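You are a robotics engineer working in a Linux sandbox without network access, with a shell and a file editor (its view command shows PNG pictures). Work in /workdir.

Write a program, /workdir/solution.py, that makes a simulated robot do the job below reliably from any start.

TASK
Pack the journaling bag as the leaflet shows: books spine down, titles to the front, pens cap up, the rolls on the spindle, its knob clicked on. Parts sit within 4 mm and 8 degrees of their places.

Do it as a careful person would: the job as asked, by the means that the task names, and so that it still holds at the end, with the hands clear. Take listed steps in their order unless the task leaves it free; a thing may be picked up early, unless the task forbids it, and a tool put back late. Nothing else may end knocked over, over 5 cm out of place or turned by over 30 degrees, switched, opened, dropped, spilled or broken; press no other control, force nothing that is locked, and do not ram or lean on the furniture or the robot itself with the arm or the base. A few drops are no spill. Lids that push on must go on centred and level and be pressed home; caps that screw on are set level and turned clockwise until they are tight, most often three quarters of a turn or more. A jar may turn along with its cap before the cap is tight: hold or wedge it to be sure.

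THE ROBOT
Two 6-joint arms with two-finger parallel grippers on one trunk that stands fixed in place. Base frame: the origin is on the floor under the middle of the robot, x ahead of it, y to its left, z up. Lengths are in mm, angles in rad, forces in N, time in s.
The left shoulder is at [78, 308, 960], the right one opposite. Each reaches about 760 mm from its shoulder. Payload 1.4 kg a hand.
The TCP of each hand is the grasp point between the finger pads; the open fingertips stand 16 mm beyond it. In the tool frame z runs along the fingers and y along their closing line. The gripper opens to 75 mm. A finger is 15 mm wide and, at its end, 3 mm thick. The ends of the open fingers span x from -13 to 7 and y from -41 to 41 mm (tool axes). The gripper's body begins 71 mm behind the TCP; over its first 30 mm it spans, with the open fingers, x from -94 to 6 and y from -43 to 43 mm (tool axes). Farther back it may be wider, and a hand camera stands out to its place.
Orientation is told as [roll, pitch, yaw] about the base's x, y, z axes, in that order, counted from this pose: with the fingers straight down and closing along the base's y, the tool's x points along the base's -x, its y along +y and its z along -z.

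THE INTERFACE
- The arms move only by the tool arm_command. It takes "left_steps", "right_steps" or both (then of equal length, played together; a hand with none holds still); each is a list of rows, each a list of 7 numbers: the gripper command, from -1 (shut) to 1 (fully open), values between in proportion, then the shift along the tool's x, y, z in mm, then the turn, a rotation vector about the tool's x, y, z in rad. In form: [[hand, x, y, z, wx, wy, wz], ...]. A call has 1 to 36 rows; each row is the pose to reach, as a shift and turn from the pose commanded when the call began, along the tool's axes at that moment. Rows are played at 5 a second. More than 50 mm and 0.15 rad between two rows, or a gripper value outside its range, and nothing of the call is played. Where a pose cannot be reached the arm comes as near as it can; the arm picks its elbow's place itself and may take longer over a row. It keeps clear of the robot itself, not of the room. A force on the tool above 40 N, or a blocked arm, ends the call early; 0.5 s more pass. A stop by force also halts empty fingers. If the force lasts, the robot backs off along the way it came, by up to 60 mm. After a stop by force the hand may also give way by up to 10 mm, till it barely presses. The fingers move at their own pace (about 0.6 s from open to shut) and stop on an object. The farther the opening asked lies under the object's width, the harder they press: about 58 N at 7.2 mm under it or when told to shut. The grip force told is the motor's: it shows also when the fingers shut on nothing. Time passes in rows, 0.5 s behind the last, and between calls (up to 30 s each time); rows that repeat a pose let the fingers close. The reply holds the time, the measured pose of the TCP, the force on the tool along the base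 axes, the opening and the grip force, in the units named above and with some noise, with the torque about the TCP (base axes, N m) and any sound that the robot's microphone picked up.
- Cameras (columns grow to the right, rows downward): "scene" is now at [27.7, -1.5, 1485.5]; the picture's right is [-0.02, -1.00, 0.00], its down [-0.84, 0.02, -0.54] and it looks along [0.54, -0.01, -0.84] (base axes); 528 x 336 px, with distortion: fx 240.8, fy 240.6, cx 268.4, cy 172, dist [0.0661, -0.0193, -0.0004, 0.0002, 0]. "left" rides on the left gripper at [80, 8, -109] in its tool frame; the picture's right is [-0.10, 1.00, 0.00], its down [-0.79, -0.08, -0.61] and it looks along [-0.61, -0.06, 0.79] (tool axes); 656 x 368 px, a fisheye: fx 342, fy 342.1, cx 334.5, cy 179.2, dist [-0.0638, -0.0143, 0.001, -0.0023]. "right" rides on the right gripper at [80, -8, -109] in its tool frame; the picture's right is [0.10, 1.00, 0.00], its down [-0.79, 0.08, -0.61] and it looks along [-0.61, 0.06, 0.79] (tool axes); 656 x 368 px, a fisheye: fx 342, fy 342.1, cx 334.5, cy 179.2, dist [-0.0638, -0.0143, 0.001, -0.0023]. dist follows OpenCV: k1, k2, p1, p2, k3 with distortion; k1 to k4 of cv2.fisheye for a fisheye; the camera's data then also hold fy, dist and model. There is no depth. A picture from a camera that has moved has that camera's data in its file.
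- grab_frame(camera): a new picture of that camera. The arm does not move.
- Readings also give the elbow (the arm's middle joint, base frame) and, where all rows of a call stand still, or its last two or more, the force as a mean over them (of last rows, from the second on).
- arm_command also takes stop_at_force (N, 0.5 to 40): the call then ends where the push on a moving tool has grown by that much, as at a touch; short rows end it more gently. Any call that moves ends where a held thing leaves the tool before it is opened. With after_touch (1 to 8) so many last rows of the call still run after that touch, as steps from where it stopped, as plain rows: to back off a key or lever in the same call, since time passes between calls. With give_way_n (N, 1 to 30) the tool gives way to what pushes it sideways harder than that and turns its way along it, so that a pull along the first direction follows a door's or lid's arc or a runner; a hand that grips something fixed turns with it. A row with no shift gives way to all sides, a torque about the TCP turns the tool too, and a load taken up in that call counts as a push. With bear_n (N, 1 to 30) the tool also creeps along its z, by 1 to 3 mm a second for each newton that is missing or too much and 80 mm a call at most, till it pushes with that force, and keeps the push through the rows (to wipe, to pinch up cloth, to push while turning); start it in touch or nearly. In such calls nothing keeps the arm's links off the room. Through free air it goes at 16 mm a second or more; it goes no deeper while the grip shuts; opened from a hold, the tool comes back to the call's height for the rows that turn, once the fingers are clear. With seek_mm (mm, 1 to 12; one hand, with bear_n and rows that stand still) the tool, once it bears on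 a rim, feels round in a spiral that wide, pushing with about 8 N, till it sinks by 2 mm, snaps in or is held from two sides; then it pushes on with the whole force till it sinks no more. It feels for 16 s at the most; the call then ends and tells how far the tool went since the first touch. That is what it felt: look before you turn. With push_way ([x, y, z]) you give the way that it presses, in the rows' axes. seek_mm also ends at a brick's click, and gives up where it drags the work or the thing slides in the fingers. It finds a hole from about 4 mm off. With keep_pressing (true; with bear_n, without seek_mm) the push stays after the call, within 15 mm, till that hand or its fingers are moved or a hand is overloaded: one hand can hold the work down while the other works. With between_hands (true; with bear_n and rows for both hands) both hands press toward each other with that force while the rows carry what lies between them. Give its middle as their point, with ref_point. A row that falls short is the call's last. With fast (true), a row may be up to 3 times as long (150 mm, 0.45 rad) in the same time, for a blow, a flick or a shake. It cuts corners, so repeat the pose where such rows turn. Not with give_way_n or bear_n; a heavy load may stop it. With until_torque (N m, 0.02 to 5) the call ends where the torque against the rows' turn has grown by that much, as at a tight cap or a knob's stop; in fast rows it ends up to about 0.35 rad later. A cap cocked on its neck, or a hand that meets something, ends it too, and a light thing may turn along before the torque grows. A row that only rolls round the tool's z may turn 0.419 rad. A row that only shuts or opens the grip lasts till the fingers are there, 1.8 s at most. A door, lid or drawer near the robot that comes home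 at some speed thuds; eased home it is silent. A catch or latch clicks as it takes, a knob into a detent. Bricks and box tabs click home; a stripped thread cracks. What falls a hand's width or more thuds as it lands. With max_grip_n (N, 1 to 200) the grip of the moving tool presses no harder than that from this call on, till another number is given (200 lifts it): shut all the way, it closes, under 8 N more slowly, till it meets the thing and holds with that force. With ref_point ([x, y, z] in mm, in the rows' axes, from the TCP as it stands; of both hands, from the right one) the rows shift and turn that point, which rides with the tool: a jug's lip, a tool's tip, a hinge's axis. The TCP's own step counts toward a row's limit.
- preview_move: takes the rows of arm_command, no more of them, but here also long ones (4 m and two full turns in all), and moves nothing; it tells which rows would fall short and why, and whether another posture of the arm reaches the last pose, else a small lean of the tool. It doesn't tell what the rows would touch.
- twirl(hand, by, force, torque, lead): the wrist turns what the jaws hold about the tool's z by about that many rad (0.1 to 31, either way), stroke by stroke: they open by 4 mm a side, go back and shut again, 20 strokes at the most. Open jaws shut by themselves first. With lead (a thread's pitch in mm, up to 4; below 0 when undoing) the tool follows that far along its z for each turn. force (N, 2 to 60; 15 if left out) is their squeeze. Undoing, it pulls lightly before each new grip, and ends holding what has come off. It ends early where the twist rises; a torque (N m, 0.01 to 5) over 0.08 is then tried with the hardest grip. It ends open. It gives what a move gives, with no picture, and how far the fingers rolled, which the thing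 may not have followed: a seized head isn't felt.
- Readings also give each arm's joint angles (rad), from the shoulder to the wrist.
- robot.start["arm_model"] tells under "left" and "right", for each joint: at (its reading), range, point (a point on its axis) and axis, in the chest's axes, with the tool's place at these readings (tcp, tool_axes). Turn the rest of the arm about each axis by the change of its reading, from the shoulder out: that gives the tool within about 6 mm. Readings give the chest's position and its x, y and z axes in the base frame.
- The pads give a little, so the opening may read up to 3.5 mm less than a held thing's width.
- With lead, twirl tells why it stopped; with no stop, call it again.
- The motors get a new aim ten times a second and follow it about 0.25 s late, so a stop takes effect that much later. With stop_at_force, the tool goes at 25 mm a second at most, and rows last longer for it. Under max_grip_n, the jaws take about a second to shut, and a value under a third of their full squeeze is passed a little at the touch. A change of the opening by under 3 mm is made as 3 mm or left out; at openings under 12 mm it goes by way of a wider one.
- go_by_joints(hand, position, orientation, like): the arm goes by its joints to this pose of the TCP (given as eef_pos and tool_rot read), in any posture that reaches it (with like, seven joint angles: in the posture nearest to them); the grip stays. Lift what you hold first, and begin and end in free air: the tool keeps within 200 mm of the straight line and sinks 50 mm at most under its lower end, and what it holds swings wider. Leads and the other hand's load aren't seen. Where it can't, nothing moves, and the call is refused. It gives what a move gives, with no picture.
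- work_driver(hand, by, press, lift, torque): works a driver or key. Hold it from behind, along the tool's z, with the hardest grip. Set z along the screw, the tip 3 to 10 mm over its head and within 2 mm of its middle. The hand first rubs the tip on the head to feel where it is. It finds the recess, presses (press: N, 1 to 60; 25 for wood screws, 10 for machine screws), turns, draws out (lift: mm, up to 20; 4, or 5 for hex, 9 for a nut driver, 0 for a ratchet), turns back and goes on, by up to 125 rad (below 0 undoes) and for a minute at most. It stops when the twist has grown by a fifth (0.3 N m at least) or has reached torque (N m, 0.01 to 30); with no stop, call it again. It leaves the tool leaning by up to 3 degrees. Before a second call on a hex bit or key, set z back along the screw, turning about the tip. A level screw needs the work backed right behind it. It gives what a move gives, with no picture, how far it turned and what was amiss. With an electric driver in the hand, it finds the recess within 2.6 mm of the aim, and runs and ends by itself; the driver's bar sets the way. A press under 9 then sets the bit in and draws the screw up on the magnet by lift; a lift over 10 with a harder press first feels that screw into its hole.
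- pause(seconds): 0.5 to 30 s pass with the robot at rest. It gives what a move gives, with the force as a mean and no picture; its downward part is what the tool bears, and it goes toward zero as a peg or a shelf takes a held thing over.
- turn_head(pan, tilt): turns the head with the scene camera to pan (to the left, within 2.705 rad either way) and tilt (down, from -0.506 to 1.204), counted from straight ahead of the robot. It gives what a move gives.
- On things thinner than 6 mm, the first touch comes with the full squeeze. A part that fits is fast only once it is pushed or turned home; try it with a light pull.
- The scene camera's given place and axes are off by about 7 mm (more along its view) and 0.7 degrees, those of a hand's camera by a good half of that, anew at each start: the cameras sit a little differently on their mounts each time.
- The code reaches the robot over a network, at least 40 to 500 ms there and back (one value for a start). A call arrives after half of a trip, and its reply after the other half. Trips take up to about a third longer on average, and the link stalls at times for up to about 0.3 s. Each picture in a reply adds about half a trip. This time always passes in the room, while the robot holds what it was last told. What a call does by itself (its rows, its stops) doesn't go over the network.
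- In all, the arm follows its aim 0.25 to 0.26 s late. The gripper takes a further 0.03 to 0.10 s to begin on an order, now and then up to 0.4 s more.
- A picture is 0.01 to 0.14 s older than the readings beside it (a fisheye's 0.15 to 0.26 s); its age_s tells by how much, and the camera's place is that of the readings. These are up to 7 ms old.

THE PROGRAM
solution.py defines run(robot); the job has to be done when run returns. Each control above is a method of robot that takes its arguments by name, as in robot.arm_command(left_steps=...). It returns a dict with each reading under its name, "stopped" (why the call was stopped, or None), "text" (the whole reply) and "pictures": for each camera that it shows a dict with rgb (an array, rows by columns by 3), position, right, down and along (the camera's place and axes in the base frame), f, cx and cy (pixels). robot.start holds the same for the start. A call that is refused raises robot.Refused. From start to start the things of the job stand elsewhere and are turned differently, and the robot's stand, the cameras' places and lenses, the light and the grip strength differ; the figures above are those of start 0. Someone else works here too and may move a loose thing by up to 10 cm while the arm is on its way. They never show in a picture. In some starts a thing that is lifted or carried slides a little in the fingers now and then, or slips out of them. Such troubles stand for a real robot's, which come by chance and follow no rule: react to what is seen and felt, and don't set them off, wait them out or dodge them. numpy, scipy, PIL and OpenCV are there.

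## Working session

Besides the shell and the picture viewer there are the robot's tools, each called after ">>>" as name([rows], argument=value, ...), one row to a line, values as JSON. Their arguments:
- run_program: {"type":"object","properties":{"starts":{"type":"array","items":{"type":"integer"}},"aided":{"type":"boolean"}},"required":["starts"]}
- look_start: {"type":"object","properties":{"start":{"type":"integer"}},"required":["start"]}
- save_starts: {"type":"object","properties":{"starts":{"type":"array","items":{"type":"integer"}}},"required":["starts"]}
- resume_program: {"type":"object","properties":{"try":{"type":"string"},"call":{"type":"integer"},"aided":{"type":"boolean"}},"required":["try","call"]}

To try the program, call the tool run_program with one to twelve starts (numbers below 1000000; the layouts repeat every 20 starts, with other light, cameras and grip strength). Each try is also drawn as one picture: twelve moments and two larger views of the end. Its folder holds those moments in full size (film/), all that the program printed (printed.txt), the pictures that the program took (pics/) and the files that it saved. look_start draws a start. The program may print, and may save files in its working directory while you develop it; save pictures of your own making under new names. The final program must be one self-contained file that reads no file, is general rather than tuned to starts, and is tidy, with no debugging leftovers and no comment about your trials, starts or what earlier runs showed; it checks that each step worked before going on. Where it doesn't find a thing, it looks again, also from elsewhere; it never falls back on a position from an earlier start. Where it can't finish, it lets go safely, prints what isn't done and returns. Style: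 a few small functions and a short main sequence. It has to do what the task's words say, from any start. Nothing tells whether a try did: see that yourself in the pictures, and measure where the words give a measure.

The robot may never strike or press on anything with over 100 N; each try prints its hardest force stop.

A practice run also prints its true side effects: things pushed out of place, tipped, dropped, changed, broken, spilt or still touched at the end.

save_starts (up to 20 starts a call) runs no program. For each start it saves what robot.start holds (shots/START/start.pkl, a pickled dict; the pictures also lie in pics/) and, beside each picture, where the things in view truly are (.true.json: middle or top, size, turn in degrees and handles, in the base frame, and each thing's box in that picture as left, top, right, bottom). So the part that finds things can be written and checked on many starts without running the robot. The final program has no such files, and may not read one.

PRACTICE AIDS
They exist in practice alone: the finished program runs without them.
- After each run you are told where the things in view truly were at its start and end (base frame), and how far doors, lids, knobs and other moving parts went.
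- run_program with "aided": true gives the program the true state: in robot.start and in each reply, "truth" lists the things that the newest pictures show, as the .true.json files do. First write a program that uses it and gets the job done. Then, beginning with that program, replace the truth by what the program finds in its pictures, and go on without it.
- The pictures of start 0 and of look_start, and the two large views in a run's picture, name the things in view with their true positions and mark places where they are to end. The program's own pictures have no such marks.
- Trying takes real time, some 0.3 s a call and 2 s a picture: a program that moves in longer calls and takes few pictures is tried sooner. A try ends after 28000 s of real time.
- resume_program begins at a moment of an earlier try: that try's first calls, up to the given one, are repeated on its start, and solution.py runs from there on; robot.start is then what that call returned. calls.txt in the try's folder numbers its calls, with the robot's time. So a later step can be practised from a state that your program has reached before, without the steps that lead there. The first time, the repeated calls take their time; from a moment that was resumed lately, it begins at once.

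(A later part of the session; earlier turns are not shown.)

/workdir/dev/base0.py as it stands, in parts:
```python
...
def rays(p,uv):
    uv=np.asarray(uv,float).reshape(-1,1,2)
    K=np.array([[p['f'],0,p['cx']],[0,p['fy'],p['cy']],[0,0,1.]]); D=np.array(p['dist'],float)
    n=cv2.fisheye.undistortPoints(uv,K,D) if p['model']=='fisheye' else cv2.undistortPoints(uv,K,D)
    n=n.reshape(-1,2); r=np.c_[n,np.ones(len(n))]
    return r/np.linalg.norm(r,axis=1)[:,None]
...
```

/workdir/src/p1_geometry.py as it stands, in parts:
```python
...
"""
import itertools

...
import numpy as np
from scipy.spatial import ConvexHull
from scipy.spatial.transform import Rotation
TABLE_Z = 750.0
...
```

```bash
cd /workdir
head -c 2500 dev/t.py; python - <<'E'
import pickle,numpy as np
L=pickle.load(open('/workdir/runs/008_start13/log.pkl','rb'))['log']
l=L[3]; print({k:v for k,v in l['pic'].items() if k!='rgb'}); print({k:v for k,v in l['st'].items()})
s=pickle.load(open('/workdir/shots/13/start.pkl','rb')); print(s.keys()); print({k:v for k,v in s['pictures']['scene'].items() if k!='rgb'})
print([(i,l['h'],l['tag']) for i,l in enumerate(L)])
E
```

```text
import sys,pickle; sys.path.insert(0,'../src')
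from p1_geometry import *
import base0
np.set_printoptions(suppress=True,linewidth=170,precision=2)
for run in ('005_start5','008_start13'):
  L=pickle.load(open(f'../runs/{run}/log.pkl','rb'))['log']
  for h,side in (('left',-1),('right',1)):
    E=[];E2=[];E3=[];E4=[]
    for l in L:
        if l['h']!=h: continue
        q=np.array(l['st'][h+'_joint angles'])[[0,1,3,4,5,6]]
        T=base0.T4(base0.rpy(l['st'][h+'_tool_rot']),l['st'][h+'_eef_pos']); F=forward(side,q); C=base0.cam_T(l['pic'])
        assert np.abs(backward(side,F)-q).max()<1e-6
        E.append(step_of(inverse(F)@T)); E2.append(step_of(inverse(F)@C)); E3.append(step_of(inverse(T)@C)); E4.append(l['st']['chest position'])
    for n,e in (('fk-pose',E),('fk-cam',E2),('pose-cam',E3)): e=np.array(e)*[1,1,1,1e3,1e3,1e3]; print(run,h,n,e.mean(0),e.std(0))
    print(np.mean(E4,0),np.std(E4,0))
M=[]
for s in range(20):
    d=pickle.load(open(f'../shots/{s}/start.pkl','rb'))
    for h in('left','right'):
        T=base0.T4(base0.rpy(d[h+'_tool_rot']),d[h+'_eef_pos']); p=d['pictures'][h]
        M.append([*step_of(inverse(T)@base0.cam_T(p)),p['f'],p['cx'],p['cy'],p['dist'][0]])
M=np.array(M); print(M[::2].mean(0),M[::2].std(0),M[1::2].mean(0),M[1::2].std(0),sep='\n')
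print([ (d['pictures']['scene']['f'],d['head pan, tilt']) for d in [pickle.load(open(f'../shots/{s}/start.pkl','rb')) for s in range(6)]])
{'position': array([ 212.3, -166.3,  969.2]), 'right': array([-0.1551,  0.9879,  0.004 ]), 'down': array([0.7752, 0.1191, 0.6204]), 'along': array([ 0.6125,  0.0993, -0.7843]), 'f': 342.0, 'cx': 334.5, 'cy': 179.2, 'fy': 342.1, 'dist': array([-0.0638, -0.0143,  0.001 , -0.0023]), 'model': 'fisheye', 'age_s': 0.233}
{'stopped': None, 'text': 'time_s: 23.5\nleft_eef_pos: [248.4, 451.1, 980.3]\nleft_tool_rot: [0.002, 0.011, 0.004]\nleft_force: [1.7, 0.6, 0.7]\nleft_mean force: [0.75, 0.44, 0.01]\nleft_wrist_torque: [0.02, -0.02, 0.01]\nleft_gripper_width: 74.9\nleft_finger_force: 0.1\nleft_joint angles: [-0.572, 0.026, 0.0, 1.799, 1.323, 1.578, -0.569]\nleft_elbow: [82.9, 315.2, 1224.0]\nright_eef_pos: [293.0, -152.0, 859.8]\nright_tool_rot: [0.005, -0.009, 0.059]\nright_force: [0.5, 0.7, 1.2]\nright_mean force: [0.23, 0.14, 0.89]\nright_wrist_torque: [-0.02, 0.03, -0.03]\nright_gripper_width: 74.9\nright_finger_force: 0.0\nright_joint angles: [0.497, 0.26, 0.0, 2.023, 0.848, 1.571, 0.438]\nright_elbow: [136.8, -258.1, 1215.2]\nchest position: [-0.0, -0.0, 960.1]\nchest axes: [[1.0, 0.0, 0.0], [0.0, 1.0, 0.0], [0.0, 0.0, 1.0]]\nhead pan, tilt: [0.201, 1.178]', 'time_s': 23.5, 'left_eef_pos': [248.4, 451.1, 980.3], 'left_tool_rot': [0.002, 0.011, 0.004], 'left_force': [1.7, 0.6, 0.7], 'left_mean force': [0.75, 0.44, 0.01], 'left_wrist_torque': [0.02, -0.02, 0.01], 'left_gripper_width': 74.9, 'left_finger_force': 0.1, 'left_joint angles': [-0.572, 0.026, 0.0, 1.799, 1.323, 1.578, -0.569], 'left_elbow': [82.9, 315.2, 1224.0], 'right_eef_pos': [293.0, -152.0, 859.8], 'right_tool_rot': [0.005, -0.009, 0.059], 'right_force': [0.5, 0.7, 1.2], 'right_mean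 force': [0.23, 0.14, 0.89], 'right_wrist_torque': [-0.02, 0.03, -0.03], 'right_gripper_width': 74.9, 'right_finger_force': 0.0, 'right_joint angles': [0.497, 0.26, 0.0, 2.023, 0.848, 1.571, 0.438], 'right_elbow': [136.8, -258.1, 1215.2], 'chest position': [-0.0, -0.0, 960.1], 'chest axes': [[1.0, 0.0, 0.0], [0.0, 1.0, 0.0], [0.0, 0.0, 1.0]], 'head pan, tilt': [0.201, 1.178], 'truth': [{'name': 'journaling bag', 'centre': [465.0, -49.0, 805.0], 'size': [270.0, 150.0, 111.0], 'yaw': -97.0, 'tilt': 0, 'foot_top_z': [750.0, 861.0]}, {'name': 'ticket album', 'centre': [353.0, 205.0, 796.0], 'size': [125.0, 10.0, 80.0], 'yaw': -88.0, 'tilt': 0, 'foot_top_z': [756.0, 836.0]}, {'name': 'pocket diary', 'centre': [391.0, 207.0, 802.0], 'size': [140.0, 12.0, 92.0], 'yaw': -88.0, 'tilt': 0, 'foot_top_z': [756.0, 848.0]}, {'name': 'sketchbook', 'centre': [429.0, 208.0, 808.0], 'size': [148.0, 14.0, 105.0], 'yaw': -88.0, 'tilt': 0, 'foot_top_z': [756.0, 861.0]}, {'name': 'travel journal', 'centre': [467.0, 209.0, 816.0], 'size': [160.0, 16.0, 120.0], 'yaw': -88.0, 'tilt': 0, 'foot_top_z': [756.0, 876.0]}, {'name': 'felt pen', 'centre': [453.0, -322.0, 823.0], 'size': [13.0, 13.0, 135.0], 'yaw': -87.0, 'tilt': 0, 'foot_top_z': [756.0, 891.0]}, {'name': 'felt pen', 'centre': [496.0, -267.0, 823.0], 'size': [13.0, 13.0, 135.0], 'yaw': -87.0, 'tilt': 0, 'foot_top_z': [756.0, 891.0]}, {'name': 'felt pen', 'centre': [411.0, -377.0, 823.0], 'size': [13.0, 13.0, 135.0], 'yaw': -87.0, 'tilt': 0, 'foot_top_z': [756.0, 891.0]}, {'name': 'felt pen', 'centre': [499.0, -319.0, 823.0], 'size': [13.0, 13.0, 135.0], 'yaw': -87.0, 'tilt': 0, 'foot_top_z': [756.0, 891.0]}, {'name': 'felt pen', 'centre': [456.0, -374.0, 823.0], 'size': [13.0, 13.0, 135.0], 'yaw': -87.0, 'tilt': 0, 'foot_top_z': [756.0,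 891.0]}, {'name': 'short ruler', 'centre': [454.0, -270.0, 831.0], 'size': [26.0, 4.0, 150.0], 'yaw': -87.0, 'tilt': 3, 'foot_top_z': [756.0, 906.0]}, {'name': 'paste stick', 'centre': [407.0, -325.0, 810.0], 'size': [20.0, 20.0, 85.0], 'yaw': -87.0, 'tilt': 0, 'foot_top_z': [768.0, 853.0]}, {'name': 'sleeved eraser', 'centre': [358.0, -276.0, 798.0], 'size': [22.0, 12.0, 60.0], 'yaw': -87.0, 'tilt': 0, 'foot_top_z': [768.0, 828.0]}, {'name': 'correction roller', 'centre': [291.0, -153.0, 786.0], 'size': [30.0, 16.0, 72.0], 'yaw': -30.0, 'tilt': 0, 'foot_top_z': [750.0, 822.0]}, {'name': 'peg stamp', 'centre': [295.0, -6.0, 780.0], 'size': [18.0, 18.0, 61.0], 'yaw': -155.0, 'tilt': 0, 'foot_top_z': [750.0, 811.0]}, {'name': 'small ink pad', 'centre': [293.0, -314.0, 777.0], 'size': [36.0, 17.0, 54.0], 'yaw': 65.0, 'tilt': 0, 'foot_top_z': [750.0, 804.0]}]}
dict_keys(['stopped', 'text', 'time_s', 'left_eef_pos', 'left_tool_rot', 'left_force', 'left_wrist_torque', 'left_gripper_width', 'left_finger_force', 'left_joint angles', 'left_elbow', 'right_eef_pos', 'right_tool_rot', 'right_force', 'right_wrist_torque', 'right_gripper_width', 'right_finger_force', 'right_joint angles', 'right_elbow', 'chest position', 'chest axes', 'head pan, tilt', 'pictures', 'arm_model'])
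{'position': array([  13.4,   12.1, 1473.9]), 'right': array([ 0.1989, -0.98  ,  0.    ]), 'down': array([-0.9054, -0.1837, -0.3826]), 'along': array([ 0.375 ,  0.0761, -0.9239]), 'f': 198.5, 'cx': 268.4, 'cy': 172.0, 'fy': 198.3, 'dist': array([ 0.0661, -0.0193, -0.0004,  0.0002,  0.    ]), 'model': 'radial', 'age_s': 0.049}
[(0, 'left', 'park'), (1, 'right', 'up'), (2, 'right', 'correction roller'), (3, 'right', 'correction roller'), (4, 'right', 'correction roller'), (5, 'right', 'correction roller'), (6, 'right', 'peg stamp'), (7, 'right', 'peg stamp'), (8, 'right', 'peg stamp'), (9, 'right', 'peg stamp'), (10, 'right', 'small ink pad'), (11, 'right', 'small ink pad'), (12, 'right', 'small ink pad'), (13, 'right', 'small ink pad'), (14, 'right', 'block'), (15, 'right', 'block'), (16, 'right', 'block'), (17, 'right', 'block'), (18, 'right', 'fingers'), (19, 'right', 'fingers'), (20, 'right', 'fingers'), (21, 'right', 'fingers'), (22, 'right', 'fingers'), (23, 'right', 'fingers'), (24, 'left', 'left'), (25, 'left', 'left'), (26, 'left', 'left'), (27, 'left', 'left'), (28, 'left', 'left'), (29, 'left', 'left'), (30, 'left', 'left'), (31, 'left', 'left'), (32, 'left', 'left'), (33, 'left', 'fingers'), (34, 'left', 'fingers'), (35, 'left', 'fingers'), (36, 'left', 'fingers'), (37, 'left', 'fingers'), (38, 'left', 'fingers'), (39, 'right', 'other'), (40, 'left', 'other'), (41, 'right', 'other'), (42, 'right', 'other')]
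```

```bash
cd /workdir && cat > src/p2_solids.py <<'E'


# ---------------------------------------------------------------- solids and shapes

def box(length, width, low, high, x=0.0, y=0.0):
    return np.array(list(itertools.product((x - length / 2, x + length / 2), (y - width / 2, y + width / 2),
                                           (low, high))))


def drum(diameter, low, high, x=0.0, y=0.0):
    angle = np.linspace(0, 2 * np.pi, 24, endpoint=False)
    ring = np.c_[np.cos(angle), np.sin(angle)] * diameter * 0.503 + (x, y)
    return np.vstack([np.c_[ring, np.full(24, z)] for z in (low, high)])


def hull(*corner_sets):
    return np.vstack(corner_sets)


class Solid:
    """A convex body of one colour, less the convex holes that are cut out of it."""

    def __init__(self, corners, colour, *holes):
        self.colour, self.holes = np.array(colour, float), holes
        body = ConvexHull(corners)
        self.corners, self.triangles = body.points[body.vertices], body.points[body.simplices]
        self.centre = (corners.min(0) + corners.max(0)) / 2
        self.radius = np.linalg.norm(corners - self.centre, axis=1).max()
        self.planes, face = np.unique(body.equations.round(5) + 0.0, axis=0, return_inverse=True)
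        face = face.ravel()
        i, k = np.nonzero(face[:, None] < face[body.neighbors])
        start, end = self.triangles[i, (k + 1) % 3], self.triangles[i, (k + 2) % 3]
        counts = np.ceil(np.linalg.norm(end - start, axis=1) / 1.5).astype(int)
        edge = np.repeat(np.arange(len(i)), counts)
        share = np.concatenate([(np.arange(n) + 0.5) / n for n in counts])[:, None]
        run = (end - start)[edge]
        sides = self.planes[face[i], :3], self.planes[face[body.neighbors[i, k]], :3]
        # Each row: a point on an edge, the piece of edge it stands for, the normals of the two faces.
        self.edges = np.stack([start[edge] + share * run, run / counts[edge, None], sides[0][edge], sides[1][edge]], 1)

    def span(self, eye, rays):
        """Where rays enter and leave the body, and the normals of the faces there."""
        slope = rays @ self.planes[:, :3].T + 1e-12
        reach = -(self.planes @ np.append(eye, 1)) / slope
        enter, leave = np.where(slope < 0, reach, 0), np.where(slope > 0, reach, np.inf)
        return enter.max(1), leave.min(1), self.planes[enter.argmax(1), :3], self.planes[leave.argmin(1), :3]

    def cast(self, eye, rays):
        """Distance, colour and normal of what the rays hit."""
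        depth, leave, normal, _ = self.span(eye, rays)
        colour = np.tile(self.colour, (len(rays), 1))
        for hole in self.holes:
            near = np.flatnonzero(toward(hole, eye, rays))
            first, last, _, wall = hole.span(eye, rays[near])
            inside = (first <= depth[near]) & (depth[near] < last)
            near = near[inside]
            depth[near], colour[near], normal[near] = last[inside], hole.colour, -wall[inside]
        return np.where(depth < leave, depth, np.inf), colour, normal

    def outside(self, points):
        """How far points lie outside the body; less than zero within it."""
        return (points @ self.planes[:, :3].T + self.planes[:, 3]).max(1)

    def skin(self, gap):
        """Points all over the surface, about `gap` apart."""
        points = []
        for a, b, c in self.triangles:
            n = int(np.linalg.norm([a - b, b - c, c - a], axis=1).max() / gap * 1.5) + 1
            i, j = np.triu_indices(n + 1)
            points.append(a + np.outer(i, b - a) / n + np.outer(n - j, c - a) / n)
        points = np.vstack(points)
        points = points[np.unique((points / gap).round(), axis=0, return_index=True)[1]]
        for hole in self.holes:
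            points = points[hole.outside(points) > 0]
        return points


def toward(body, eye, rays):
    """Which rays pass through the sphere round a solid or shape."""
    offset = body.centre - eye
    room = offset @ offset - body.radius ** 2
    return rays @ offset > (np.sqrt(room) if room > 0 else -np.inf)


class Shape:
    """A set of solids in one frame."""

    def __init__(self, *solids):
        self.solids = solids
        corners = np.vstack([solid.corners for solid in solids])
        self.low, self.high = corners.min(0), corners.max(0)
        self.centre = (self.low + self.high) / 2
        self.radius = np.linalg.norm(corners - self.centre, axis=1).max()
        mouths = [hole.edges for solid in solids for hole in solid.holes]
        self.edges = np.vstack([solid.edges for solid in solids] + mouths)
        self.sharp = (self.edges[:, 2] * self.edges[:, 3]).sum(1) < 0.6
        self.mouth = np.arange(len(self.edges)) >= len(self.edges) - sum(map(len, mouths))

    @functools.cached_property
    def skin(self):
        return np.vstack([solid.skin(2.5) for solid in self.solids])

    def contours(self, eye):
        """The edges that may show from a place: outlines, creases and the mouths of holes."""
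        facing = np.einsum('nij,nj->ni', self.edges[:, 2:], eye - self.edges[:, 0]) > 0
        outline = (facing[:, 0] != facing[:, 1]) & ~self.mouth
        return self.edges[outline | self.sharp & (self.mouth | facing.all(1)), :2]


def cast(scene, eye, rays):
    """Distance and colour of what rays hit first: the table, or one of the scene's shapes at their poses."""
    depth = np.minimum((TABLE_Z - 2 - eye[2]) / np.minimum(rays[:, 2], -1e-6), 3000.0)
    colour = np.tile(TABLE_COLOUR, (len(rays), 1))
    for shape, pose in scene:
        own_eye, own_rays = (eye - pose[:3, 3]) @ pose[:3, :3], rays @ pose[:3, :3]
        passing = np.flatnonzero(toward(shape, own_eye, own_rays))
        for solid in shape.solids if len(passing) else ():
            near = passing[toward(solid, own_eye, own_rays[passing])]
            if len(near):
                distance, paint, normal = solid.cast(own_eye, own_rays[near])
                hit = distance < depth[near]
                light = 0.78 + 0.22 * normal[hit] @ pose[2, :3]
                depth[near[hit]], colour[near[hit]] = distance[hit], paint[hit] * light[:, None]
    return depth, colour
E
sed -i 's/^import itertools/import functools\nimport itertools/; s/^from scipy.spatial import ConvexHull/from scipy.spatial import ConvexHull, cKDTree/' src/p1_geometry.py
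python - <<'E'
import pickle,cv2,numpy as np
L=pickle.load(open('/workdir/runs/008_start13/log.pkl','rb'))['log']
L5=pickle.load(open('/workdir/runs/005_start5/log.pkl','rb'))['log']
def c(l,x,y,w,h,s): return cv2.resize(l['pic']['rgb'][::-1,::-1,::-1][y:y+h,x:x+w],None,fx=s,fy=s,interpolation=cv2.INTER_CUBIC)
r1=np.hstack([c(L[26],170,230,100,100,4),c(L[26],330,235,100,100,4),c(L[24],225,235,100,100,4),c(L[26],295,55,100,100,4)])
r2=np.hstack([c(L[2],265,228,100,100,4),c(L[6],255,228,100,100,4),c(L[6],440,140,100,100,4),c(L[16],110,260,100,100,4)])
r3=np.hstack([c(L5[16],240,110,200,200,4),c(L[29],260,140,200,200,4)])
cv2.imwrite('/workdir/v/a.png',np.vstack([r1,r2,r3]))
E
```

```text
(no output)
```

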